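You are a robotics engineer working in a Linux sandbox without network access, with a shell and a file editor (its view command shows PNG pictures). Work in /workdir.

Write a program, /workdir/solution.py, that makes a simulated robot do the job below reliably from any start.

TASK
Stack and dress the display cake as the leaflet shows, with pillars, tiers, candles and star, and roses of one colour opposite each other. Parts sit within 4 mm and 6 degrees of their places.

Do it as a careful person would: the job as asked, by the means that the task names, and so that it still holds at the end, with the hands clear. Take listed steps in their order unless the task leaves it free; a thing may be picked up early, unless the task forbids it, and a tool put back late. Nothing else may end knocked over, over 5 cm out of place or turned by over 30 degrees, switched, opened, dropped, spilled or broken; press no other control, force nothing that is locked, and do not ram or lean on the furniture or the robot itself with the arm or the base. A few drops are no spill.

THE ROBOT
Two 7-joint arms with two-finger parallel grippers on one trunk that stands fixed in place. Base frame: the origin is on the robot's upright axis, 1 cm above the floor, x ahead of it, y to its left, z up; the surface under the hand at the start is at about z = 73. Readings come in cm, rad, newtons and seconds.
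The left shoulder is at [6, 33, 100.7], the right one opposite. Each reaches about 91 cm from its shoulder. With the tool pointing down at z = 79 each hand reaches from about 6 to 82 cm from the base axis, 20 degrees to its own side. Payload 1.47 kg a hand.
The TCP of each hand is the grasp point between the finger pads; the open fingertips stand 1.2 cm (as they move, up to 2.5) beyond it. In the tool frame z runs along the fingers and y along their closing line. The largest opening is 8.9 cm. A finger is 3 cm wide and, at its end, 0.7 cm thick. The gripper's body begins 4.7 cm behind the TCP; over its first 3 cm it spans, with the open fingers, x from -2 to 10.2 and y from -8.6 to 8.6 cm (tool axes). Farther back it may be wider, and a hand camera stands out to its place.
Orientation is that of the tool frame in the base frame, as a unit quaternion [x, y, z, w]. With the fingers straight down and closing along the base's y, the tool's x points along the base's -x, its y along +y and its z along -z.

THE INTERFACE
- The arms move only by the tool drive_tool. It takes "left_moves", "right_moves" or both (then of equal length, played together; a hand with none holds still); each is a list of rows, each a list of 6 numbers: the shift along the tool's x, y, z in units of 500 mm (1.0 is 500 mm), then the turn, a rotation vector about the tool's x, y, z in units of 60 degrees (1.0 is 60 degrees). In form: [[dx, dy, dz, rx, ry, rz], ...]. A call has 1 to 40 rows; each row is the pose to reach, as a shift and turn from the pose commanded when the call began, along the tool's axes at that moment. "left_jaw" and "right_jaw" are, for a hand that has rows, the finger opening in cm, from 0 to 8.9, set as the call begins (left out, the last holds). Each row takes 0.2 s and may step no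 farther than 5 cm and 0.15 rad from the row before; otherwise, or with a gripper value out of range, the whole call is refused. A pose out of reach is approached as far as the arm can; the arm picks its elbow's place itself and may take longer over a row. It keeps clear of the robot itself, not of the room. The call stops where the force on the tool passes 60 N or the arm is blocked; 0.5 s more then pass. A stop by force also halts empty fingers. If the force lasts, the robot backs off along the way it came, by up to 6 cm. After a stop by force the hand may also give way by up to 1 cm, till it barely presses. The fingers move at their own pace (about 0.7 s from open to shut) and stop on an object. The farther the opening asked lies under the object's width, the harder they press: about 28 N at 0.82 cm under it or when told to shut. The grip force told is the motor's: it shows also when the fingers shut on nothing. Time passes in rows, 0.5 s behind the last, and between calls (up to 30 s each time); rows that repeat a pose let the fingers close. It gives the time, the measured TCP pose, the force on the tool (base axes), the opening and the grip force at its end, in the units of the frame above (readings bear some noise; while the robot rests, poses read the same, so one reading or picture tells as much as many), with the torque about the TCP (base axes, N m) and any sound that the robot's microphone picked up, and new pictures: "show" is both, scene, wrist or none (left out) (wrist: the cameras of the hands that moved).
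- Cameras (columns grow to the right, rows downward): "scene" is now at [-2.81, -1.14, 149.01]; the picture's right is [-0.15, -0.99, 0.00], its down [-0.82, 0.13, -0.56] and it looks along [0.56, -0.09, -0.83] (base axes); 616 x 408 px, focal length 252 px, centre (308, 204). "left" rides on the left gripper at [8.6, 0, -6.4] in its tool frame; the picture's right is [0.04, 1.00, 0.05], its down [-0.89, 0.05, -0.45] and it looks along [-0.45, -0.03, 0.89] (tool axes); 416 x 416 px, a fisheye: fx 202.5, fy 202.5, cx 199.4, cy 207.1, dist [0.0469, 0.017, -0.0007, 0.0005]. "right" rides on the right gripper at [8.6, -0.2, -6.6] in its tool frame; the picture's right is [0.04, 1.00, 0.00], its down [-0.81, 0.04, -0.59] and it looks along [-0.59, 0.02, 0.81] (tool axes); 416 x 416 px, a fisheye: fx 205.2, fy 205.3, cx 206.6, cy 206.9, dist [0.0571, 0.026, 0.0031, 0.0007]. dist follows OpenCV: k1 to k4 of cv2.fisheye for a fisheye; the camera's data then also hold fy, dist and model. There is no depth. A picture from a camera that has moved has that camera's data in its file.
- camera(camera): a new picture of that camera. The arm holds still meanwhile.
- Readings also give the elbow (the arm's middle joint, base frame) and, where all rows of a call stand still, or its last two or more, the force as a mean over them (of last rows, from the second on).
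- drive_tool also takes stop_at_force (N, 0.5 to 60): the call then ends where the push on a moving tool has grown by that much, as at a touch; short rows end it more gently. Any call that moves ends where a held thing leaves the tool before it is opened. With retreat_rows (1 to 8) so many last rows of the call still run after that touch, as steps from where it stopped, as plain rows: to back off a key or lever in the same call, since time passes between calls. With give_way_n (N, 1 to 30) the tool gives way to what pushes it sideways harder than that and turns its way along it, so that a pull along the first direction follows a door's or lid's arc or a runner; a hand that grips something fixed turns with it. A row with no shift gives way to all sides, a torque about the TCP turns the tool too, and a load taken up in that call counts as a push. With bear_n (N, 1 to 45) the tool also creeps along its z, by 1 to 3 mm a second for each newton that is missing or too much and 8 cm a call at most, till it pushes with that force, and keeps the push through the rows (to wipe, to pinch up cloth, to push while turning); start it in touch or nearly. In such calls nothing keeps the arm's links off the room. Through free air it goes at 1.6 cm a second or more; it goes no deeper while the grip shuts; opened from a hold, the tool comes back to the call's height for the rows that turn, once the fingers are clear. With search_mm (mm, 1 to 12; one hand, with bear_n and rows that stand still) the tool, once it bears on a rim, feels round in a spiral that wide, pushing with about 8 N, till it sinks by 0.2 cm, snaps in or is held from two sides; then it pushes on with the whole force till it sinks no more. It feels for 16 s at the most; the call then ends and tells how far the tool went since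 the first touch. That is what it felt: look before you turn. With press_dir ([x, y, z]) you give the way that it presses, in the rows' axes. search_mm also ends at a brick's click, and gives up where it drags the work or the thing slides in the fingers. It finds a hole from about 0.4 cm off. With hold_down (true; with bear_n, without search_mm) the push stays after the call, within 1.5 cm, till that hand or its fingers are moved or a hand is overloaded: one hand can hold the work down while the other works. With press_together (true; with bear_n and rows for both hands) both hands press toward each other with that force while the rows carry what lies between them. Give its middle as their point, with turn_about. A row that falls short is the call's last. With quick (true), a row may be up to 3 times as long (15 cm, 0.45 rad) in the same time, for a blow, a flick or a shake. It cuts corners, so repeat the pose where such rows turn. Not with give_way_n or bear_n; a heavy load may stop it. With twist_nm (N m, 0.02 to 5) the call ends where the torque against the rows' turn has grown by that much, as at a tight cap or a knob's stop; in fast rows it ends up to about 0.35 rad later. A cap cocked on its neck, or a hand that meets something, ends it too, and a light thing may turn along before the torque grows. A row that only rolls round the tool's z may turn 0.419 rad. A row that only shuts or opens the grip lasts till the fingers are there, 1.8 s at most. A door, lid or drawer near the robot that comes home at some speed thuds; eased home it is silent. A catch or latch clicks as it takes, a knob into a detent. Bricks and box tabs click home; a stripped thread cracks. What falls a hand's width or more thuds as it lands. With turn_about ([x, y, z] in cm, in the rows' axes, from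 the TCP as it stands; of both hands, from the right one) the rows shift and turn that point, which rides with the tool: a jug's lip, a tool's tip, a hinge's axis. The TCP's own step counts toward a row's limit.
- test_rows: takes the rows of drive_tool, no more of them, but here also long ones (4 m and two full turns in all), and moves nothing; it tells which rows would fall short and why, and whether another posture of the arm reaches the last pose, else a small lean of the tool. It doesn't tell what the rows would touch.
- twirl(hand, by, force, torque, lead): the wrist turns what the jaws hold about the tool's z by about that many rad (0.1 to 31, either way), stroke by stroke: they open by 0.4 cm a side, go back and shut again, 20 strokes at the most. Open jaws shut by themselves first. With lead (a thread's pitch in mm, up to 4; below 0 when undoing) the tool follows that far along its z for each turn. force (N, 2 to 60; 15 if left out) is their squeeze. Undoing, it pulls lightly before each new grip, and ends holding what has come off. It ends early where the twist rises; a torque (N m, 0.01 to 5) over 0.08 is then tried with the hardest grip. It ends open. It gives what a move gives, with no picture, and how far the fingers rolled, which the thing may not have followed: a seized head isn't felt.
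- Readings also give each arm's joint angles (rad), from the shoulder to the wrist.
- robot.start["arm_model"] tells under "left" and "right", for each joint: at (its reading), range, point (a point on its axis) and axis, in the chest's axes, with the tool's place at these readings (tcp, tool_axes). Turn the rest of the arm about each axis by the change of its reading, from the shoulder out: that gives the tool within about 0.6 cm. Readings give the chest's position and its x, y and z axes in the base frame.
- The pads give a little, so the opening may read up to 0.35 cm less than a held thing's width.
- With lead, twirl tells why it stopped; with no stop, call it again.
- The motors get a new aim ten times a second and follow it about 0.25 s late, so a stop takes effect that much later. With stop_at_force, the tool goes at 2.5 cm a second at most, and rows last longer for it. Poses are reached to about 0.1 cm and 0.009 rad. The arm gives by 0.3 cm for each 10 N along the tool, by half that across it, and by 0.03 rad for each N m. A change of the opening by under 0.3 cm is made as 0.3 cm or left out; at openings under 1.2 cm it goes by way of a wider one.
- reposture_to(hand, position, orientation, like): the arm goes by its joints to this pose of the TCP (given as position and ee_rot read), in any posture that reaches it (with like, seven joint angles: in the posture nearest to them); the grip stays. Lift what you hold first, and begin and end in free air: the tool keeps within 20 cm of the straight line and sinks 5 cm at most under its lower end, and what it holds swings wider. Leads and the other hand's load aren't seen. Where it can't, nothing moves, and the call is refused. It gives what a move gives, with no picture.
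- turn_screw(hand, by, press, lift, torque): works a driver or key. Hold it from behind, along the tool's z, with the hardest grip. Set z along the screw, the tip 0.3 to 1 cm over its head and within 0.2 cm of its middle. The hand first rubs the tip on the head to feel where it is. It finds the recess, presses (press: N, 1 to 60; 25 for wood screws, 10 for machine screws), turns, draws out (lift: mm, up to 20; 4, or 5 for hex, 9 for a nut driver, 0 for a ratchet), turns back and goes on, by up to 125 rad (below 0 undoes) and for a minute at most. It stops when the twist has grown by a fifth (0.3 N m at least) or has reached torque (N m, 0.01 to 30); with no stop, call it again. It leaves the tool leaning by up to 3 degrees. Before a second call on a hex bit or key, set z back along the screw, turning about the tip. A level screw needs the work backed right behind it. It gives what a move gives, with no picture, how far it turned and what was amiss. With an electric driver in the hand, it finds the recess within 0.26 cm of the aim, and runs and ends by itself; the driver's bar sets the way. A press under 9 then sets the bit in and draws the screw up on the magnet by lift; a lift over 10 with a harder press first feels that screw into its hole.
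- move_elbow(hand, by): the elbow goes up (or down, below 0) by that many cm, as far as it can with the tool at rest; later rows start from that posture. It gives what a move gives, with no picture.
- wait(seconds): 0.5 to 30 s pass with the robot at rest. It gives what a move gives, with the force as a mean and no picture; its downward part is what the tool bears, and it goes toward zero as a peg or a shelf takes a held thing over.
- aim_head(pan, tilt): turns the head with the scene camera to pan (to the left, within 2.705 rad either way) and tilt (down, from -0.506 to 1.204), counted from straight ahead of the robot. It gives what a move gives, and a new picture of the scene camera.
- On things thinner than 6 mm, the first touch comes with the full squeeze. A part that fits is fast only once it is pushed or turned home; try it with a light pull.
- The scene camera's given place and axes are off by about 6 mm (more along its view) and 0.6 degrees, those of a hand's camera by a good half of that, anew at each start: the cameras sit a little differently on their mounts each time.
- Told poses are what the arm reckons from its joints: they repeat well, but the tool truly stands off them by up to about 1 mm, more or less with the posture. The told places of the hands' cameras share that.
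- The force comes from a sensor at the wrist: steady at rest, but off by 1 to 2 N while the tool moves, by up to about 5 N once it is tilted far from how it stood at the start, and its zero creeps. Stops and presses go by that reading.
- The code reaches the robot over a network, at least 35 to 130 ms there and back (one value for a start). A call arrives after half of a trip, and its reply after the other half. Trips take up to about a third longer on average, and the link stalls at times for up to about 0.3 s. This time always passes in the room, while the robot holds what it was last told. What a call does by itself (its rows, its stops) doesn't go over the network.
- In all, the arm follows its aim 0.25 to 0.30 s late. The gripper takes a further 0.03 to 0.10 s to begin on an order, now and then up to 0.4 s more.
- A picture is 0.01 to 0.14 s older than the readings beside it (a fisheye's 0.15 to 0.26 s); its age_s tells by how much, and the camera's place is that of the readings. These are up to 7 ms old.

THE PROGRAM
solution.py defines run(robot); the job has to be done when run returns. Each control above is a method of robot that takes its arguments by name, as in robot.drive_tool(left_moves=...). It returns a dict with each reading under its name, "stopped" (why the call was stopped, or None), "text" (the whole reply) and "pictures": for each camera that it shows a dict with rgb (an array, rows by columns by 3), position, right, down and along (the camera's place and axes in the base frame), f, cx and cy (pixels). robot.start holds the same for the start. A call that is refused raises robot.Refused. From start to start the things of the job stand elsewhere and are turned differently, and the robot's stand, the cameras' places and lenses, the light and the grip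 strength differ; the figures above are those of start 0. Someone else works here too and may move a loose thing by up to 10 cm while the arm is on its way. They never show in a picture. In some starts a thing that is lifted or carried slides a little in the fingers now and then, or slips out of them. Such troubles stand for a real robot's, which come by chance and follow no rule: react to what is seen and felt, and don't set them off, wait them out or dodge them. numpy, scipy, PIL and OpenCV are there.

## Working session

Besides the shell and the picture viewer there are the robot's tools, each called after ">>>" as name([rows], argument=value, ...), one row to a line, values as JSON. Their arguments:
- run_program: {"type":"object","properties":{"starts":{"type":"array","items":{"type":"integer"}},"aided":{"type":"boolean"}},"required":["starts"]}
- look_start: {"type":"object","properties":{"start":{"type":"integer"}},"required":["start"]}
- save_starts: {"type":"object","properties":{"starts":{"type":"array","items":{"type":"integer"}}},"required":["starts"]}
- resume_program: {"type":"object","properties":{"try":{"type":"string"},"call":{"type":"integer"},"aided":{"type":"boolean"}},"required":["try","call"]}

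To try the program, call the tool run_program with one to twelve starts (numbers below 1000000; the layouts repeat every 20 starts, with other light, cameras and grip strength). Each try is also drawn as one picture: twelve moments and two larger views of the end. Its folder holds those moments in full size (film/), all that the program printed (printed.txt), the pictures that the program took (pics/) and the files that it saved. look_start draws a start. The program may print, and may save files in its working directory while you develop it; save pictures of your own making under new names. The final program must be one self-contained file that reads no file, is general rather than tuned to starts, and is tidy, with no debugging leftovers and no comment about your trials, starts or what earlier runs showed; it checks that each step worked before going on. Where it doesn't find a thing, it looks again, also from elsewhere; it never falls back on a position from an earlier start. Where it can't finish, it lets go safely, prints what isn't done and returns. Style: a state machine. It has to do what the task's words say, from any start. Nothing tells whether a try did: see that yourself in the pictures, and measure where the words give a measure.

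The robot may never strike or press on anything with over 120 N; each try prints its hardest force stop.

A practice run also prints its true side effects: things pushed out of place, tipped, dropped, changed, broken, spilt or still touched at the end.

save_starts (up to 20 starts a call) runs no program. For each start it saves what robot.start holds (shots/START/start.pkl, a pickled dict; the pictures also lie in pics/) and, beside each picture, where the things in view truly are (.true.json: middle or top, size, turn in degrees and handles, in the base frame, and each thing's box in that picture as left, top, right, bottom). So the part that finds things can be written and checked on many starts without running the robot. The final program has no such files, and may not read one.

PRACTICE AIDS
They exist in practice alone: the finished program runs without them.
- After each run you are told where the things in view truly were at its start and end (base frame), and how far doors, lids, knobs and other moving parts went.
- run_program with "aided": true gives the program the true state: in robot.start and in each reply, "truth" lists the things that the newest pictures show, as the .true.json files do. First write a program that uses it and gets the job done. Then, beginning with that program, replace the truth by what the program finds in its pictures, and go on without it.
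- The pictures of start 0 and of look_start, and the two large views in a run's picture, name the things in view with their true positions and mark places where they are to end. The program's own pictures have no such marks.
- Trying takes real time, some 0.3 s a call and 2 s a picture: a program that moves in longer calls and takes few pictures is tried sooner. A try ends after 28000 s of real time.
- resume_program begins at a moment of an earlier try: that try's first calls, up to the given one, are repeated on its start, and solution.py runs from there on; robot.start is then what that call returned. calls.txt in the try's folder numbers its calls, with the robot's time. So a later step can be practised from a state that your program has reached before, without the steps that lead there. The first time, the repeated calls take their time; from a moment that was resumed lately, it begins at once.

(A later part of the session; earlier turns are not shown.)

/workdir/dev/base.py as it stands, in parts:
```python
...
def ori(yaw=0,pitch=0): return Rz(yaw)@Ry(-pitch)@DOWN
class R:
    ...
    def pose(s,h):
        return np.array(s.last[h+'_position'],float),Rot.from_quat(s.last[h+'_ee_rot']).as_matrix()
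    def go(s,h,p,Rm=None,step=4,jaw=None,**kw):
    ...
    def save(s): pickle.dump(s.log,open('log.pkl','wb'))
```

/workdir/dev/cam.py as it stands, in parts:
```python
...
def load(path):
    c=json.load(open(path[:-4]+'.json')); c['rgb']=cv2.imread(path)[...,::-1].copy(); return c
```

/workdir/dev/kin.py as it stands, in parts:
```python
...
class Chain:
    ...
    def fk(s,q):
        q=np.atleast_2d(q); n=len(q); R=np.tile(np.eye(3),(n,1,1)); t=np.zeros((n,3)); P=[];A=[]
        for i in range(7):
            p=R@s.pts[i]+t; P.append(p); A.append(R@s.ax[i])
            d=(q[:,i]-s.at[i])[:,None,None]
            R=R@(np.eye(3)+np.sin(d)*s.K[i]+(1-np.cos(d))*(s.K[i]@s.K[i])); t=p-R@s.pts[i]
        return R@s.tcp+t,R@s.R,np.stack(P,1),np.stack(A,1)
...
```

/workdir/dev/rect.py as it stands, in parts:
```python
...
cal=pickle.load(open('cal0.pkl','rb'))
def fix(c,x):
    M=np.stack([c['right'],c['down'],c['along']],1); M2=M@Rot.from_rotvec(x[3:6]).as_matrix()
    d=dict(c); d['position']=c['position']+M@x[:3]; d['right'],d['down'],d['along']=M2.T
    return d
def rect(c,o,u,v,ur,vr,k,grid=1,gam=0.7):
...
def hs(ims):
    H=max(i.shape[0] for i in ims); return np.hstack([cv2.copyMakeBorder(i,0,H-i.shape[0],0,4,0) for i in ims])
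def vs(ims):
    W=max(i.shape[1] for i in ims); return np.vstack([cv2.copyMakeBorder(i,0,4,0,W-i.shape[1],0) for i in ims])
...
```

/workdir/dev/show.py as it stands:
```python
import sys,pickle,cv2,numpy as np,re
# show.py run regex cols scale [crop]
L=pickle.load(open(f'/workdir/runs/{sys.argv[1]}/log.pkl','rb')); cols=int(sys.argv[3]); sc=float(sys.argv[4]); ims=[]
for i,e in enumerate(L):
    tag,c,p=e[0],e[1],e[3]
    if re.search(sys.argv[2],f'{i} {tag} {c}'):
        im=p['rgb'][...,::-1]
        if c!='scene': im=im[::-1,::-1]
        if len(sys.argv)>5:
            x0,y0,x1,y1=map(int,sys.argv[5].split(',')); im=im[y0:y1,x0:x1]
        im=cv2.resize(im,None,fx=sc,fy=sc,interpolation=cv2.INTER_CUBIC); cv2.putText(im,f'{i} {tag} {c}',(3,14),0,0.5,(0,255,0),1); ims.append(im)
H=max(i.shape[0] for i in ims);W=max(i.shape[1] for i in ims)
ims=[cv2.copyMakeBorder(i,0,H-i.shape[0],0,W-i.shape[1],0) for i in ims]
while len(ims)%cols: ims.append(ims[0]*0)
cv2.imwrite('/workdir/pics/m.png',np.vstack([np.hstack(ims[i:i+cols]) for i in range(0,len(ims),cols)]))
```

View /workdir/pics/m.png

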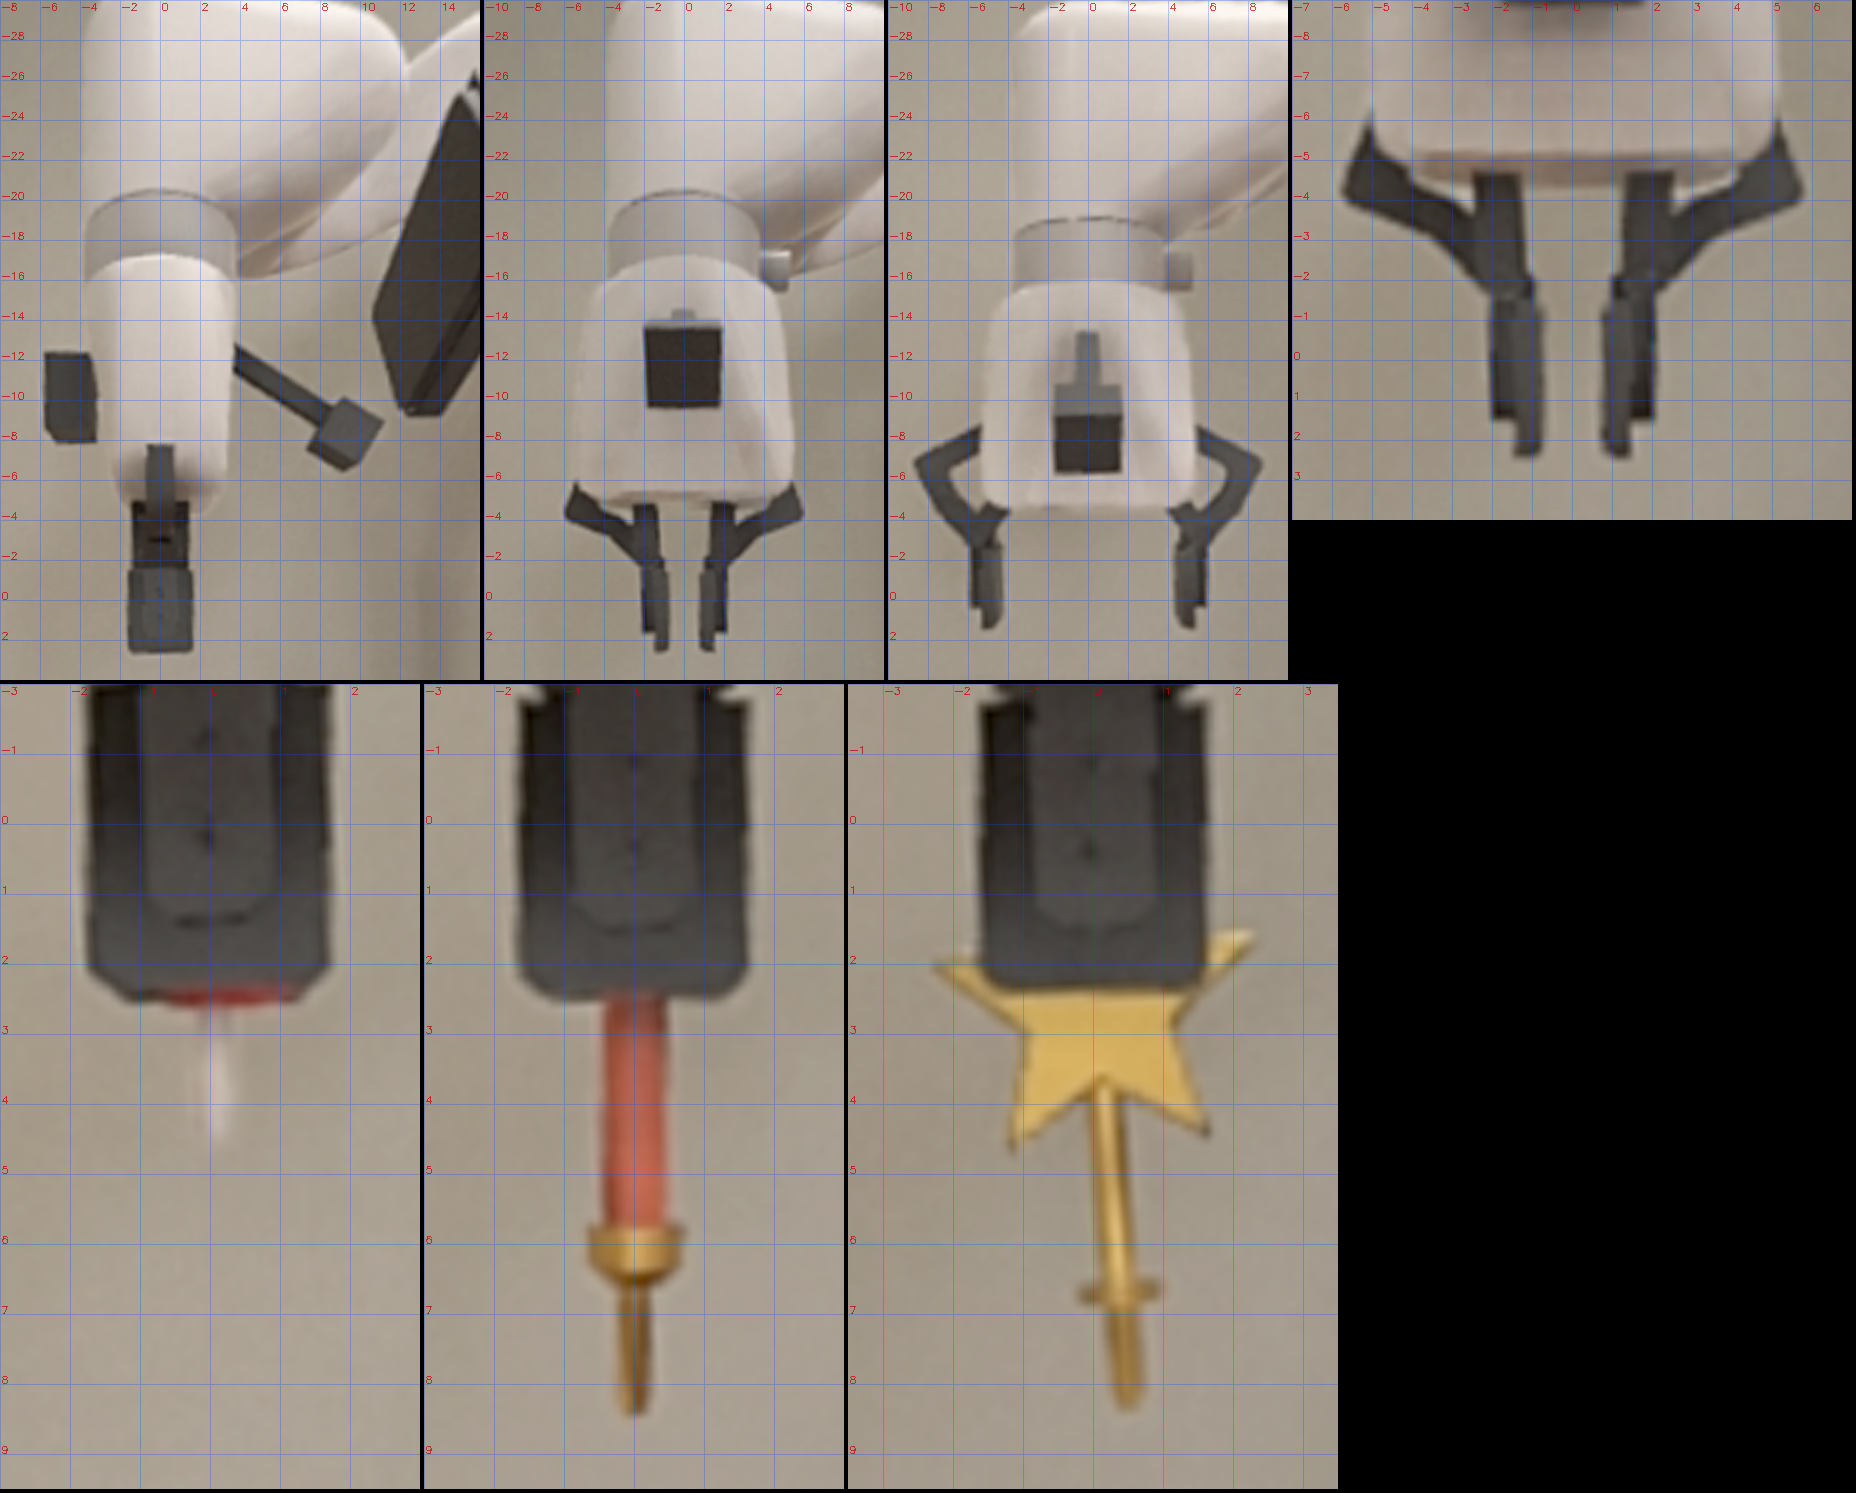

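```bash
cd /workdir; cat >> dev/kin.py <<'E'
    def ik1(s,p,R,hand,it=40):
        w=p-25*R[:,2]-s.pts[0]; h=np.arctan2(w[1],w[0]); rho=np.hypot(*w[:2])
        sg=1 if hand=='right' else -1
        j1=np.interp(rho,[45,60],[min(h,0)-0.25,max(h,0.1)]) if hand=='right' else h
        yaw=np.arctan2(-R[0,1],R[1,1])
        q=np.array([[sg*j1,0.2,sg*(h-j1),1.8,0,1.0,(sg*(h-yaw))%(2*np.pi)-np.pi]])
        for _ in range(it):
            tp,tR,P,A=s.fk(q)
            J=np.concatenate([np.cross(A,tp[:,None]-P),A*30],2).transpose(0,2,1); J[:,:,0]=0
            e=np.concatenate([p-tp,30*Rot.from_matrix(R@tR.transpose(0,2,1)).as_rotvec()],1)
            JT=J.transpose(0,2,1)
            d=(JT@np.linalg.solve(J@JT+1*np.eye(6),e[...,None]))[...,0]
            q+=d*np.minimum(1,0.3/(1e-9+np.abs(d).max(1,keepdims=True)))
        q[:,6]=(q[:,6]+np.pi)%(2*np.pi)-np.pi
        return q,np.linalg.norm(e,axis=1)
E
cat dev/base.py dev/kin.py > solution.py; cat >> solution.py <<'E'
def run(robot):
    r=R(robot); ch={h:Chain(robot.start,h) for h in('left','right')}
    def jump(h,p,Rm):
        q,e=ch[h].ik1(np.array(p,float),Rm,h)
        t=r.last['clock']
        try:
            r.last=robot.reposture_to(hand=h,position=list(map(float,p)),orientation=Rot.from_matrix(Rm).as_quat().tolist(),like=q[0].tolist())
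        except robot.Refused as ex: print('REF',ex); r.go(h,p,Rm); return
        print('jump',h,p,np.round(e,2),'dt',round(r.last['clock']-t,1),r.last[h+'_position'],r.last['stopped'],np.round(q[0],2),np.round(np.array(r.last[h+'_joint angles'])-q[0],2))
    def pic(c,tag):
        r.last=robot.wait(seconds=0.5); x=robot.camera(camera=c); r.log.append((tag,c,dict(r.last),x['pictures'][c],x.get('truth'))); r.save(); return x['truth']
    other={'left':'right','right':'left'}
    C={'right':np.array([55.693,-5.197,80.8]),'left':np.array([55.721,-5.239,80.8])}
    def hole(h,rad,a,dz=0): return C[h]+[rad*np.cos(np.radians(a-65.3)),rad*np.sin(np.radians(a-65.3)),dz]
    def watch(h,dz=0):
        if h=='left': jump(h,[50,20,100+dz],ori(-90,0)); jump(h,[55.7,13,97+dz],ori(-90,30))
        else: jump(h,[45,-22,100+dz],ori(70,0)); jump(h,[49,-22,97+dz],ori(70,30))
        r.go(h,r.pose(h)[0],jaw=8.9)
    def do(h,name,p,foot,z,yaw,op,cl,H,yaw2,depth,offs=(0,),side=None):
        print('#####',name)
        jump(h,[p[0],p[1],z+12],ori(yaw,0)); r.go(h,[p[0],p[1],z+7],jaw=op); pic(h,name+'_pre')
        r.go(h,[p[0],p[1],z],ori(yaw,0),step=1); r.go(h,[p[0],p[1],z],ori(yaw,0))
        r.go(h,[p[0],p[1],z],jaw=cl); pic(h,name+'_closed')
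        r.go(h,[p[0],p[1],z+1],step=.5); 
        up=max(H[2]+z-foot+4,z+13)
        r.go(h,[p[0],p[1],up],step=1); pic(h,name+'_held'); print('WEIGHT',r.last[h+'_mean force'])
        if side:
            o=other[h]; p0,R0=r.pose(o)
            if o=='right':
                jump(o,[45,-18,104],ori(75,50)); jump(h,[47.5,-6.5,107],ori(-15,0)); pic(o,name+'_side'); r.go(h,[47.5,-6.5,111]); pic(o,name+'_side')
            else:
                jump(o,[45,8,104],ori(-90,62)); jump(h,[45,-4,104],ori(0,0)); pic(o,name+'_side'); r.go(h,[45,-4,108]); pic(o,name+'_side')
            jump(o,p0+[0,0,6],R0); jump(o,p0,R0)
        T=H+[0,0,z-foot]; Rm=ori(yaw2,0)
        jump(h,[T[0],T[1],up],Rm); r.go(h,T+[0,0,1.5],Rm,step=2); tr=pic(h,name+'_hover'); pic(other[h],name+'_hover')
        t=min([t for t in tr if name in t['name']],key=lambda t:np.linalg.norm(np.array(t['centre'])-T))
        print('HELD',t,np.round(np.array(t['centre'])-r.pose(h)[0],2),'dz',round(t['foot_top_z'][0]-r.pose(h)[0][2]+z-foot,2))
        for o in offs:
            X=T+o*Rm[:,1]
            r.go(h,X+[0,0,.8],Rm); r.go(h,X+[0,0,.8],Rm)
            r.go(h,X-[0,0,depth+.3],Rm,step=.25,stop_at_force=6)
            got=X[2]-r.pose(h)[0][2]; print('TRY',name,o,'depth',round(got,2),r.last[h+'_contact_force'],np.round(r.pose(h)[0]-X,2))
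            if got>depth*.6: break
        pic(other[h],name+'_in')
        r.go(h,r.pose(h)[0],jaw=min(op,r.last[h+'_finger_gap']+1.0)); r.go(h,r.pose(h)[0]+[0,0,5],step=1); tr=pic(h,name+'_done')
        t=min([t for t in tr if name in t['name']],key=lambda t:np.linalg.norm(np.array(t['centre'])-T)); print('DONE',t,np.round(H,2))
        r.go(h,r.pose(h)[0]+[0,0,6])
    watch('left'); jump('right',[45,-15,100],ori(0,0))
    O=(.3,.25,.2,.15,.1,.05,0)
    do('right','red',(41.6,-10.3),73,78.0,-10,4.5,2,hole('right',6.94,0),-10,2.0,O)
    do('right','yellow',(42.9,-27.1),73,78.5,-10,4.5,2,hole('right',6.94,-90),-10,2.0,[-o for o in O])
    watch('right')
    for i,p in enumerate(((56.6,17.8),(55.7,24.0),(62.9,18.7),(61.9,25.0))):
        do('left','pillar',p,74,82.5,0,3.2,0,hole('left',4.46,45+90*i),0,3.5,[O,[-o for o in O],(0,),(0,)][i],side=i==0)
    do('left','middle',(39.9,19.1),73,82.4,0,3,0,hole('left',0,0,5.6),8.7,1.0,O,side=True)
    watch('left',10); jump('right',[40,-15,105],ori(0,0))
    do('right','top cake',(37.7,-2.3),73,77.6,0,7.5,4.4,hole('right',0,0,13.6),0,2.7,O,side=True)
    do('right','candle',(56.6,-20.9),73.9,83.0,-10,2.5,0,hole('right',4.31,-90,10.9),24.7,2.0,O)
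    do('right','star',(63.7,-25),74.2,82.0,-120,2.5,0,hole('right',0,0,15.7),-65.3,1.6,O)
    r.save()
E
```

```text
(no output)
```

>>> run_program(starts=[0], aided=true)

```text
start 0: the program ran to its end; ended at 443 s after 364 calls; force stops 0; side effects: none; picture: runs/005_start0/film.png
truly, at the start (base frame, cm): bottom cake tier middle [55.7, -5.3, 76.9], turned -65.0 degrees; cake pillar middle [55.7, 24.0, 78.6], turned -153.0 degrees; cake pillar middle [61.9, 25.0, 78.6], turned 179.0 degrees; cake pillar middle [56.6, 17.8, 78.6], turned -95.0 degrees; cake pillar middle [62.9, 18.7, 78.6], turned 89.0 degrees; yellow sugar rose middle [42.9, -27.1, 75.0], turned -172.0 degrees; red sugar rose middle [41.6, -10.3, 75.0], turned -150.0 degrees; yellow sugar rose middle [59.3, -34.9, 75.0], turned -92.0 degrees; red sugar rose middle [38.7, -34.6, 75.0], turned 40.0 degrees; middle cake tier middle [39.9, 19.1, 77.6], turned -164.0 degrees; top cake tier middle [37.7, -2.3, 75.5], turned 32.0 degrees; cake candle middle [56.6, -20.9, 78.3], turned -70.0 degrees; cake candle middle [57.5, -26.1, 78.3], turned 109.0 degrees; cake candle middle [62.8, -19.8, 78.3], turned -161.0 degrees; cake candle middle [64.6, -30.2, 78.3], turned -38.0 degrees; star topper middle [63.7, -25.0, 78.4], turned -120.0 degrees
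truly, at the end (base frame, cm): bottom cake tier middle [55.7, -5.3, 76.9], turned -65.0 degrees; cake pillar middle [57.3, -1.0, 81.7], turned -149.0 degrees; cake pillar middle [51.5, -3.7, 81.7], turned 96.0 degrees; yellow sugar rose middle [45.2, -34.3, 74.1], turned -168.0 degrees; yellow sugar rose middle [59.3, -34.9, 75.0], turned -92.0 degrees; red sugar rose middle [38.7, -34.6, 75.0], turned 40.0 degrees; middle cake tier middle [55.7, -5.1, 89.8], turned -155.0 degrees; top cake tier middle [55.8, -5.1, 93.9], turned 30.0 degrees; cake candle middle [51.9, -6.9, 94.0], turned -35.0 degrees; cake candle middle [57.5, -26.1, 78.3], turned 109.0 degrees; cake candle middle [62.8, -19.8, 78.3], turned -161.0 degrees; cake candle middle [64.6, -30.2, 78.3], turned -38.0 degrees; star topper middle [55.8, -5.1, 98.9], turned -65.0 degrees; pillar holder middle [59.2, 21.3, 75.4], turned -82.0 degrees; lollipop middle [51.7, 36.7, 76.6], turned -59.0 degrees; lollipop middle [49.5, 40.3, 76.6], turned -59.0 degrees
1.44, -1.442]
right [ 55.97  -5.07 105.1 ] -> [55.97, -5.07, 105.11] [0.536, 0.844, -0.003, -0.004] None [0.2, -0.4, 0.1] 0.65 27.6 [0.33, 0.353, 0.23, 1.351, -0.075, 1.454, -1.452]
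right [ 55.97  -5.07 102.4 ] -> [55.96, -5.05, 103.96] [0.54, 0.842, 0.003, -0.001] stopped in row 8 (right hand): the force on the tool changed by as much as was asked; the commanded pose now lies on the row's line, as far along as the tool got [0.2, -0.4, 2.2] 0.65 28.0 [0.325, 0.339, 0.23, 1.407, -0.072, 1.401, -1.445]
TRY star 0.3 depth 0.34 [0.2, -0.4, 2.2] [-0.01  0.02 -0.34]
right [ 55.92  -5.09 105.1 ] -> [55.89, -5.14, 105.03] [0.54, 0.842, -0.001, 0.0] None [0.6, 0.4, 0.0] 0.65 27.6 [0.33, 0.342, 0.23, 1.368, -0.079, 1.442, -1.442]
right [ 55.92  -5.09 105.1 ] -> [55.89, -5.14, 105.14] [0.54, 0.842, -0.001, 0.0] None [0.5, 0.0, 0.2] 0.65 27.4 [0.33, 0.342, 0.23, 1.365, -0.079, 1.443, -1.442]
right [ 55.92  -5.09 102.4 ] -> [55.98, -4.96, 103.8] [0.54, 0.841, 0.004, 0.004] stopped in row 11 (right hand): the force on the tool changed by as much as was asked; the commanded pose now lies on the row's line, as far along as the tool got [-0.2, -0.5, 5.1] 0.65 26.7 [0.326, 0.335, 0.234, 1.417, -0.08, 1.388, -1.44]
TRY star 0.25 depth 0.5 [-0.2, -0.5, 5.1] [ 0.06  0.13 -0.5 ]
right [ 55.87  -5.11 105.1 ] -> [55.8, -5.22, 104.78] [0.54, 0.841, -0.004, -0.004] None [-0.3, -0.3, 0.2] 0.65 27.9 [0.326, 0.347, 0.234, 1.368, -0.077, 1.445, -1.445]
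right [ 55.87  -5.11 105.1 ] -> [55.93, -5.1, 105.21] [0.54, 0.842, -0.002, 0.001] None [0.4, 0.0, 0.3] 0.65 27.7 [0.328, 0.346, 0.234, 1.36, -0.082, 1.447, -1.442]
right [ 55.87  -5.11 102.4 ] -> [55.86, -5.09, 102.47] [0.537, 0.844, 0.002, -0.002] None [-0.2, -0.2, 2.2] 0.65 28.1 [0.318, 0.333, 0.236, 1.457, -0.073, 1.358, -1.452]
TRY star 0.2 depth 1.83 [-0.2, -0.2, 2.2] [-0.01  0.02 -1.83]
right [ 55.85  -5.08 102.47] -> [55.86, -5.09, 102.34] [0.537, 0.844, 0.002, -0.002] None [0.3, 0.0, 0.3] 1.6 0.1 [0.318, 0.333, 0.236, 1.459, -0.073, 1.354, -1.452]
right [ 55.86  -5.09 107.34] -> [55.9, -5.1, 107.35] [0.537, 0.844, 0.003, -0.001] None [0.1, 0.1, 0.0] 1.6 0.0 [0.326, 0.351, 0.241, 1.292, -0.079, 1.504, -1.452]
DONE {'name': 'star topper', 'centre': [55.8, -5.1, 98.9], 'size': [4.8, 1.3, 8.3], 'yaw': -65.0, 'tilt': 0, 'foot_top_z': [94.7, 103.1]} [55.69 -5.2  96.5 ]
right [ 55.89  -5.11 113.34] -> [55.83, -5.15, 113.35] [0.536, 0.844, 0.002, -0.002] None [0.4, -0.2, -0.2] 1.6 0.1 [0.353, 0.424, 0.244, 1.009, -0.096, 1.716, -1.449]
```

```bash
cd /workdir; grep -E "^(###|REF|TRY|HELD|DONE|WEIGHT)|stopped" runs/005_start0/printed.txt | grep -v "changed by as much" | sed "s/'name': '[a-z ]*', //; s/'size': \[[^]]*\], //" | cut -c1-260; cd dev; python3 show.py 005_start0 'hover|side' 7 0.66
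```

```text
##### red
WEIGHT [0.03, 0.08, 0.01]
HELD {'centre': [58.5, -11.4, 84.4], 'yaw': -147.0, 'tilt': 4, 'foot_top_z': [82.4, 86.5]} [-0.09  0.08 -2.96] dz 0.04
TRY red 0.3 depth 0.97 [-1.3, -0.7, 12.3] [ 0.07  0.04 -0.97]
TRY red 0.25 depth 1.42 [0.7, 0.2, 1.1] [ 0.03  0.09 -1.42]
DONE {'centre': [59.8, -12.4, 82.0], 'yaw': -72.0, 'tilt': 80, 'foot_top_z': [79.9, 84.2]} [ 58.59 -11.5   80.8 ]
##### yellow
WEIGHT [0.2, -0.11, 0.24]
HELD {'centre': [45.2, -34.3, 74.1], 'yaw': -168.0, 'tilt': 62, 'foot_top_z': [71.6, 76.6]} [ -4.21 -26.3  -13.69] dz -10.69
TRY yellow -0.3 depth 2.3 [-0.1, 0.0, 0.5] [ 0.    0.03 -2.3 ]
DONE {'centre': [45.2, -34.3, 74.1], 'yaw': -168.0, 'tilt': 62, 'foot_top_z': [71.6, 76.6]} [49.39 -8.1  80.8 ]
##### pillar
WEIGHT [0.17, 0.04, 0.04]
HELD {'centre': [59.9, -6.8, 87.0], 'yaw': -95.0, 'tilt': 1, 'foot_top_z': [82.4, 91.6]} [-0.01 -0.02 -3.82] dz 0.08
TRY pillar 0.3 depth 3.57 [1.7, -4.1, 0.1] [-0.02 -0.13 -3.57]
DONE {'centre': [59.9, -6.8, 81.7], 'yaw': -97.0, 'tilt': 0, 'foot_top_z': [77.2, 86.3]} [59.9  -6.79 80.8 ]
##### pillar
WEIGHT [0.24, -0.16, -0.13]
HELD {'centre': [57.3, -1.1, 86.8], 'yaw': -154.0, 'tilt': 1, 'foot_top_z': [82.2, 91.4]} [-0.01  0.06 -3.94] dz -0.04
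TRY pillar -0.3 depth 0.31 [0.0, 0.0, -0.3] [-0.02  0.02 -0.31]
TRY pillar -0.25 depth 3.62 [-0.3, 0.9, 0.1] [-0.01  0.13 -3.62]
DONE {'centre': [57.3, -1.1, 81.7], 'yaw': -156.0, 'tilt': 0, 'foot_top_z': [77.2, 86.3]} [57.27 -1.06 80.8 ]
##### pillar
WEIGHT [0.15, 0.01, -0.14]
HELD {'centre': [51.4, -3.7, 87.0], 'yaw': 89.0, 'tilt': 0, 'foot_top_z': [82.4, 91.6]} [-0.04  0.01 -3.89] dz 0.01
TRY pillar 0 depth 3.7 [0.0, 0.2, 2.1] [ 0.06  0.01 -3.7 ]
DONE {'centre': [51.5, -3.7, 81.7], 'yaw': 89.0, 'tilt': 0, 'foot_top_z': [77.2, 86.3]} [51.54 -3.69 80.8 ]
##### pillar
WEIGHT [0.14, -0.07, -0.23]
HELD {'centre': [54.2, -9.4, 86.8], 'yaw': 180.0, 'tilt': 1, 'foot_top_z': [82.2, 91.4]} [-0.01 -0.11 -4.  ] dz -0.1
TRY pillar 0 depth 3.6 [-0.7, 1.3, 2.9] [-0.02 -0.04 -3.6 ]
DONE {'centre': [54.1, -9.4, 81.7], 'yaw': 179.0, 'tilt': 0, 'foot_top_z': [77.2, 86.3]} [54.17 -9.42 80.8 ]
##### middle
WEIGHT [0.14, -0.14, -3.4]
HELD {'centre': [55.7, -5.2, 92.5], 'yaw': -155.0, 'tilt': 0, 'foot_top_z': [87.9, 97.1]} [-0.03  0.   -4.78] dz 0.02
TRY middle 0.3 depth 0.23 [0.0, -0.2, -1.2] [ 0.01 -0.04 -0.23]
TRY middle 0.25 depth 0.29 [0.1, -0.1, -1.0] [ 0.02 -0.11 -0.29]
TRY middle 0.2 depth 0.27 [-0.2, -0.3, -1.2] [ 0.01 -0.02 -0.27]
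TRY middle 0.15 depth 0.27 [0.1, -0.4, -1.6] [-0.03 -0.09 -0.27]
TRY middle 0.1 depth 0.19 [0.0, -0.2, -3.1] [ 0.09 -0.05 -0.19]
TRY middle 0.05 depth 0.23 [0.2, -0.1, -1.4] [ 0.06  0.02 -0.23]
TRY middle 0 depth 0.19 [0.1, 0.2, -1.8] [ 0.03 -0.02 -0.19]
DONE {'centre': [55.7, -5.3, 89.8], 'yaw': -155.0, 'tilt': 0, 'foot_top_z': [85.3, 94.3]} [55.72 -5.24 86.4 ]
##### top cake
WEIGHT [0.27, 0.1, -0.41]
HELD {'centre': [55.6, -5.2, 98.2], 'yaw': 31.0, 'tilt': 0, 'foot_top_z': [95.8, 100.7]} [ 0.01 -0.02 -2.34] dz -0.14
TRY top cake 0.3 depth 0.32 [0.2, 0.0, 2.5] [-0.    0.06 -0.32]
TRY top cake 0.25 depth 2.95 [0.3, -0.3, -0.1] [ 0.07 -0.07 -2.95]
DONE {'centre': [55.7, -5.1, 93.9], 'yaw': 31.0, 'tilt': 0, 'foot_top_z': [91.5, 96.3]} [55.69 -5.2  94.4 ]
##### candle
WEIGHT [0.23, 0.05, -0.03]
HELD {'centre': [51.8, -7.1, 97.6], 'yaw': -35.0, 'tilt': 0, 'foot_top_z': [93.2, 102.0]} [-0.01 -0.04 -4.67] dz 0.03
TRY candle 0.3 depth 0.29 [0.0, -0.3, 0.3] [-0.04  0.02 -0.29]
TRY candle 0.25 depth 2.13 [-0.4, -0.8, 3.0] [ 0.08 -0.03 -2.13]
DONE {'centre': [51.7, -7.0, 94.0], 'yaw': -35.0, 'tilt': 0, 'foot_top_z': [89.6, 98.4]} [51.78 -7.   91.7 ]
##### star
WEIGHT [0.36, 0.04, 0.03]
HELD {'centre': [55.7, -5.3, 102.2], 'yaw': -66.0, 'tilt': 0, 'foot_top_z': [98.0, 106.4]} [ 0.02 -0.06 -3.65] dz -0.05
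TRY star 0.3 depth 0.34 [0.2, -0.4, 2.2] [-0.01  0.02 -0.34]
TRY star 0.25 depth 0.5 [-0.2, -0.5, 5.1] [ 0.06  0.13 -0.5 ]
TRY star 0.2 depth 1.83 [-0.2, -0.2, 2.2] [-0.01  0.02 -1.83]
DONE {'centre': [55.8, -5.1, 98.9], 'yaw': -65.0, 'tilt': 0, 'foot_top_z': [94.7, 103.1]} [55.69 -5.2  96.5 ]
```

View /workdir/pics/m.png

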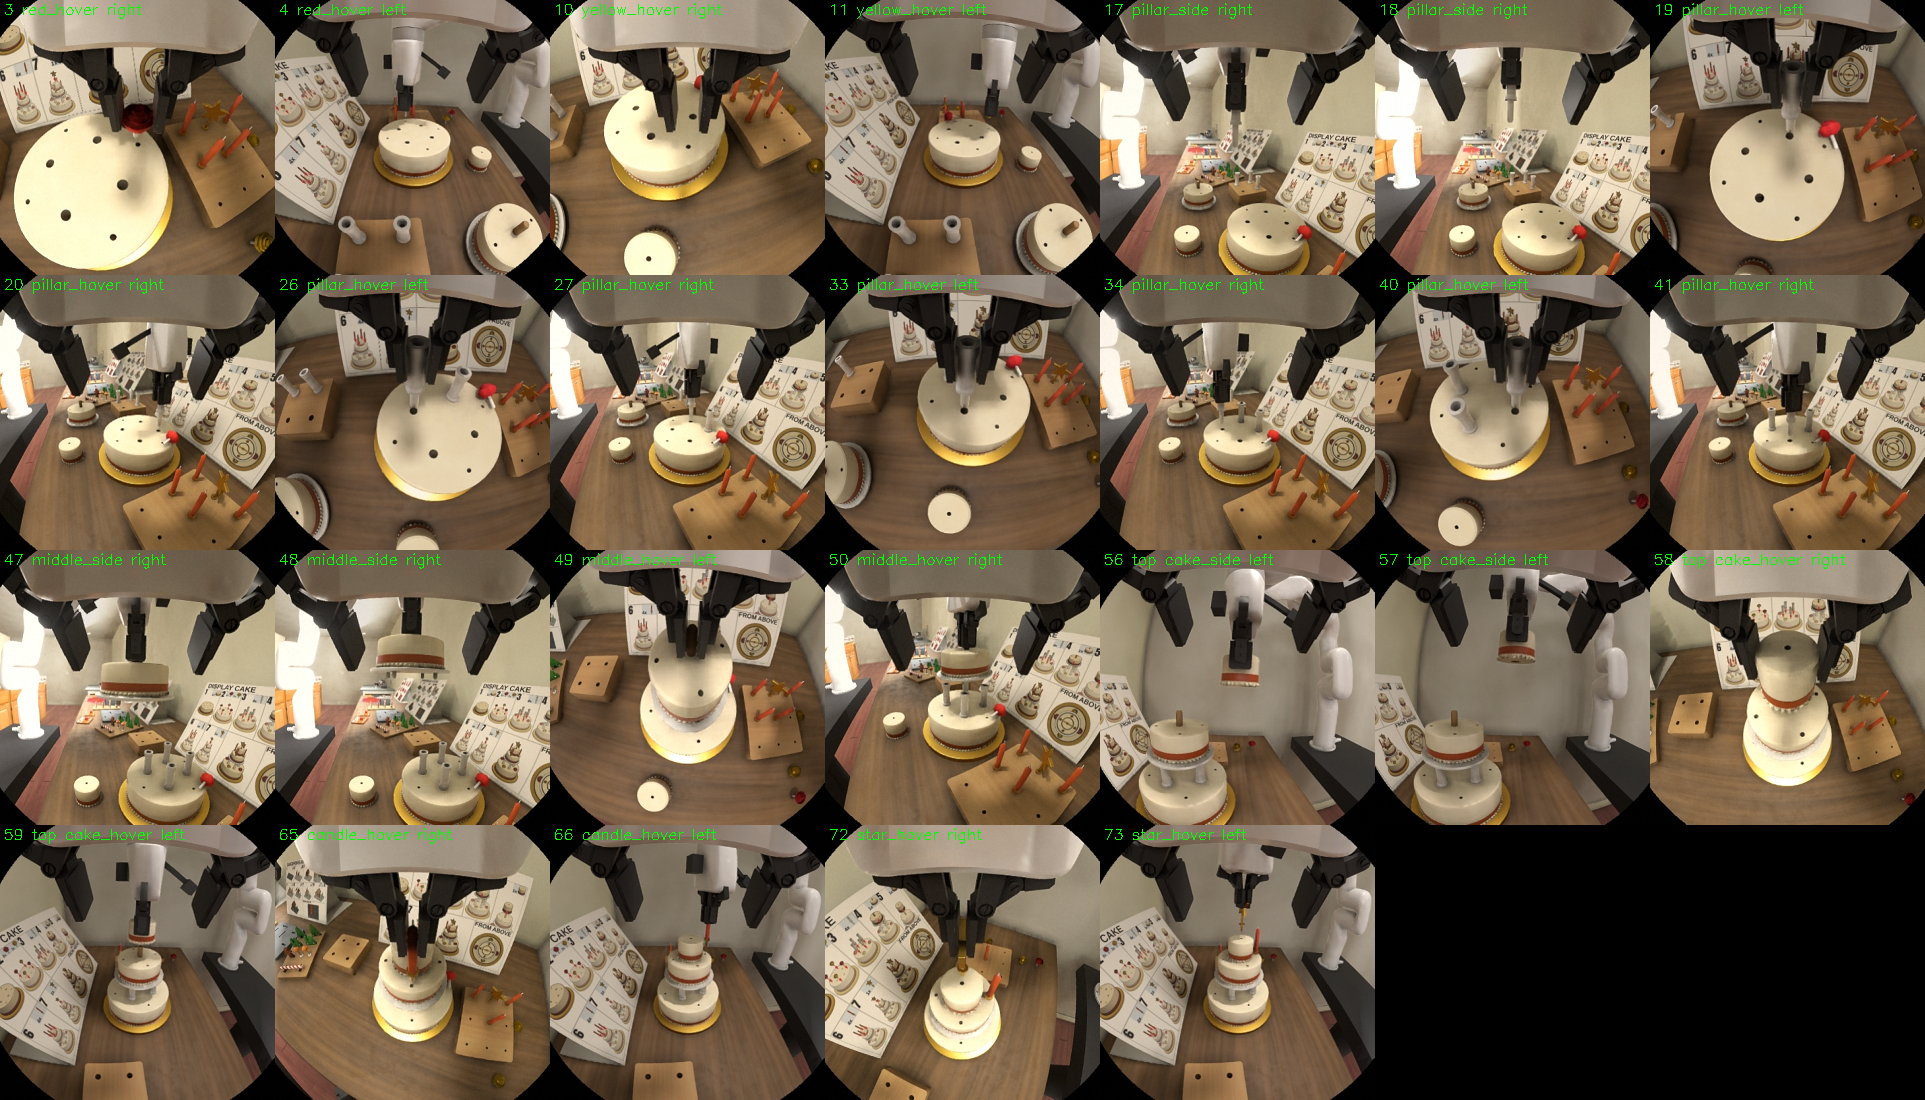

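```bash
cd /workdir/dev; cat > t4.py <<'E'
from rect import *
L=pickle.load(open('../runs/005_start0/log.pkl','rb'))
for i,e in enumerate(L):
    n=e[0].split('_')[0]
    if n in('red','yellow','middle'):
        h='left' if n=='middle' else 'right'
        t=min([t for t in e[4] if n in t['name']],key=lambda t:np.linalg.norm(np.array(t['centre'])-e[2][h+'_position']))
        print(i,e[0],t['centre'],t['tilt'],t['yaw'],t['foot_top_z'],e[2][h+'_position'],e[2][h+'_finger_gap'],e[2][h+'_finger_force'],e[2][h+'_mean force'])
print({t['name']:(t['size'],t['foot_top_z'],t['centre'],t['yaw']) for e in L for t in e[4] if not any(k in t['name'] for k in('tier','rose','cake candle','cake pillar','star'))})
def g(i,ur,vr,k):
    cn=L[i][1]; h='left' if cn=='right' else 'right'; Rt=Rot.from_quat(L[i][2][h+'_ee_rot']).as_matrix()
    c=fix(L[i][3],cal[cn]); return rect(c,np.array(L[i][2][h+'_position']),Rt[:,0],Rt[:,2],ur,vr,k,1,1.2)
M=pickle.load(open('../runs/004_start0/log.pkl','rb'))
c=fix(L[19][3],cal['left'])
a=hs([g(18,(-2,2),(-1,9.5),65),g(48,(-7,7),(1,10.5),60),g(56,(-3.5,3.5),(-1,6),70)])
b=hs([g(47,(-7,7),(1,10.5),60),g(57,(-3.5,3.5),(-1,7),70),cv2.resize(L[20][3]['rgb'][::-1,::-1,::-1][215:275,235:295],None,fx=8,fy=8,interpolation=cv2.INTER_CUBIC)])
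cv2.imwrite('../pics/m.png',vs([a,b]))
E
python3 t4.py; grep -A22 "HELD.*middle" ../runs/005_start0/printed.txt | sed 's/the force on the tool changed.*tool got//' | cut -c1-170 | tail -8
```

```text
0 red_pre [41.6, -10.3, 75.0] 0 -150.0 [73.0, 76.9] [41.64, -10.3, 85.08] 4.52 0.0 [-0.01, -0.02, 0.47]
1 red_closed [41.6, -10.3, 75.0] 1 -149.0 [73.0, 77.0] [41.6, -10.26, 77.96] 2.89 24.5 [-0.05, -0.16, 0.54]
2 red_held [41.5, -10.2, 88.1] 1 -149.0 [86.1, 90.0] [41.5, -10.2, 91.02] 2.89 24.5 [0.03, 0.08, 0.01]
3 red_hover [58.5, -11.4, 84.4] 4 -147.0 [82.4, 86.5] [58.59, -11.48, 87.36] 2.86 24.2 [0.1, 0.05, 0.3]
4 red_hover [58.5, -11.4, 84.5] 4 -147.0 [82.4, 86.5] [58.59, -11.48, 87.36] 2.86 24.3 [0.1, 0.04, 0.3]
5 red_in [58.3, -11.5, 82.6] 25 -144.0 [80.1, 85.1] [58.67, -11.24, 84.38] 2.79 23.5 [0.53, 0.22, 2.0]
6 red_done [59.8, -12.4, 82.0] 80 -72.0 [79.9, 84.2] [58.68, -11.23, 89.35] 3.77 0.0 [0.25, -0.23, 0.4]
7 yellow_pre [42.9, -27.1, 75.0] 0 -172.0 [73.0, 76.9] [42.85, -27.07, 85.53] 4.49 0.0 [0.19, 0.06, 0.27]
8 yellow_closed [45.2, -34.3, 74.1] 62 -168.0 [71.6, 76.6] [42.92, -27.07, 78.5] 1.97 0.1 [-0.06, -0.43, 0.06]
9 yellow_held [45.2, -34.3, 74.1] 62 -168.0 [71.6, 76.6] [42.92, -27.22, 91.43] 1.97 0.1 [0.2, -0.11, 0.24]
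10 yellow_hover [45.2, -34.3, 74.1] 62 -168.0 [71.6, 76.6] [49.41, -8.0, 87.79] 1.97 0.1 [0.48, 0.07, 0.12]
11 yellow_hover [45.2, -34.3, 74.1] 62 -168.0 [71.6, 76.6] [49.41, -8.0, 87.79] 1.97 0.0 [0.48, 0.04, 0.12]
12 yellow_in [45.2, -34.3, 74.1] 62 -168.0 [71.6, 76.6] [49.35, -8.36, 84.01] 1.97 0.1 [0.15, 0.09, 0.35]
13 yellow_done [45.2, -34.3, 74.1] 62 -168.0 [71.6, 76.6] [49.34, -8.37, 88.98] 2.96 0.1 [-0.01, -0.1, 0.44]
44 middle_pre [39.9, 19.1, 77.6] 0 -164.0 [73.0, 82.1] [39.87, 19.08, 89.43] 3.09 0.0 [0.11, -0.08, 0.14]
45 middle_closed [39.9, 19.1, 77.6] 0 -164.0 [73.0, 82.1] [39.89, 19.17, 82.41] 0.92 28.4 [0.4, -0.58, 0.06]
46 middle_held [39.8, 19.1, 95.0] 0 -164.0 [90.4, 99.5] [39.85, 19.1, 99.76] 0.92 27.7 [0.14, -0.14, -3.4]
47 middle_side [47.5, -6.5, 102.2] 0 -179.0 [97.6, 106.8] [47.5, -6.51, 106.99] 0.92 27.4 [0.19, -0.06, -3.21]
48 middle_side [47.5, -6.5, 106.2] 0 -179.0 [101.6, 110.7] [47.48, -6.49, 110.97] 0.92 27.9 [0.05, -0.08, -3.36]
49 middle_hover [55.7, -5.2, 92.5] 0 -155.0 [87.9, 97.1] [55.73, -5.2, 97.29] 0.92 28.4 [0.21, -0.02, -3.04]
50 middle_hover [55.7, -5.2, 92.5] 0 -155.0 [87.9, 97.1] [55.73, -5.2, 97.28] 0.92 28.2 [0.21, -0.03, -3.05]
51 middle_in [55.7, -5.3, 90.9] 0 -155.0 [86.3, 95.4] [55.74, -5.28, 95.61] 0.92 28.4 [0.03, 0.05, -2.15]
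52 middle_done [55.7, -5.3, 89.8] 0 -155.0 [85.3, 94.3] [55.76, -5.23, 100.63] 1.97 0.1 [0.0, -0.27, -0.23]
{'pick holder': ([15.1, 17.7, 2.7], [73.0, 75.8], [57.4, -26.2, 74.4], -80.0), 'pillar holder': ([11.9, 11.9, 4.6], [73.0, 77.7], [59.2, 21.3, 75.4], -82.0), 'leaflet': ([44.4, 20.3, 28.0], [73.0, 101.1], [82.9, -4.4, 87.1], -83.0)}
left [55.7  -5.09 94.5 ] -> [55.67, -5.18, 95.53] [-0.077, 0.997, 0.002, 0.003] stopped in row 8 (left hand):  [0.1, -0.4, -1.6] 0.92 27.7 [0.653, 0.559, 0.009, 1.309, -0
TRY middle 0.15 depth 0.27 [0.1, -0.4, -1.6] [-0.03 -0.09 -0.27]
left [55.71 -5.14 96.6 ] -> [55.71, -4.98, 96.54] [-0.076, 0.997, -0.002, -0.005] None [0.2, -0.1, -3.1] 0.92 27.8 [0.639, 0.559, 0.014, 1.278, 0.002, 1.309, -2.339]
left [55.71 -5.14 96.6 ] -> [55.7, -5.2, 96.62] [-0.076, 0.997, -0.003, 0.0] None [0.1, 0.0, -3.2] 0.92 27.9 [0.644, 0.557, 0.014, 1.281, -0.003, 1.3, -2.334]
left [55.71 -5.14 94.5 ] -> [55.8, -5.19, 95.61] [-0.076, 0.997, 0.002, 0.0] stopped in row 8 (left hand):  [0.0, -0.2, -3.1] 0.92 27.7 [0.644, 0.565, 0.016, 1.293, -0.01
TRY middle 0.1 depth 0.19 [0.0, -0.2, -3.1] [ 0.09 -0.05 -0.19]
left [55.71 -5.19 96.6 ] -> [55.64, -5.17, 96.62] [-0.076, 0.997, 0.001, 0.001] None [-0.2, -0.3, -3.3] 0.92 28.1 [0.644, 0.557, 0.017, 1.281, -0.012, 1.306, -2.327]
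left [55.71 -5.19 96.6 ] -> [55.73, -5.18, 96.58] [-0.076, 0.997, -0.003, 0.0] None [-0.1, -0.2, -3.3] 0.92 27.7 [0.639, 0.557, 0.019, 1.281, -0.007, 1.302, -2.332]
```

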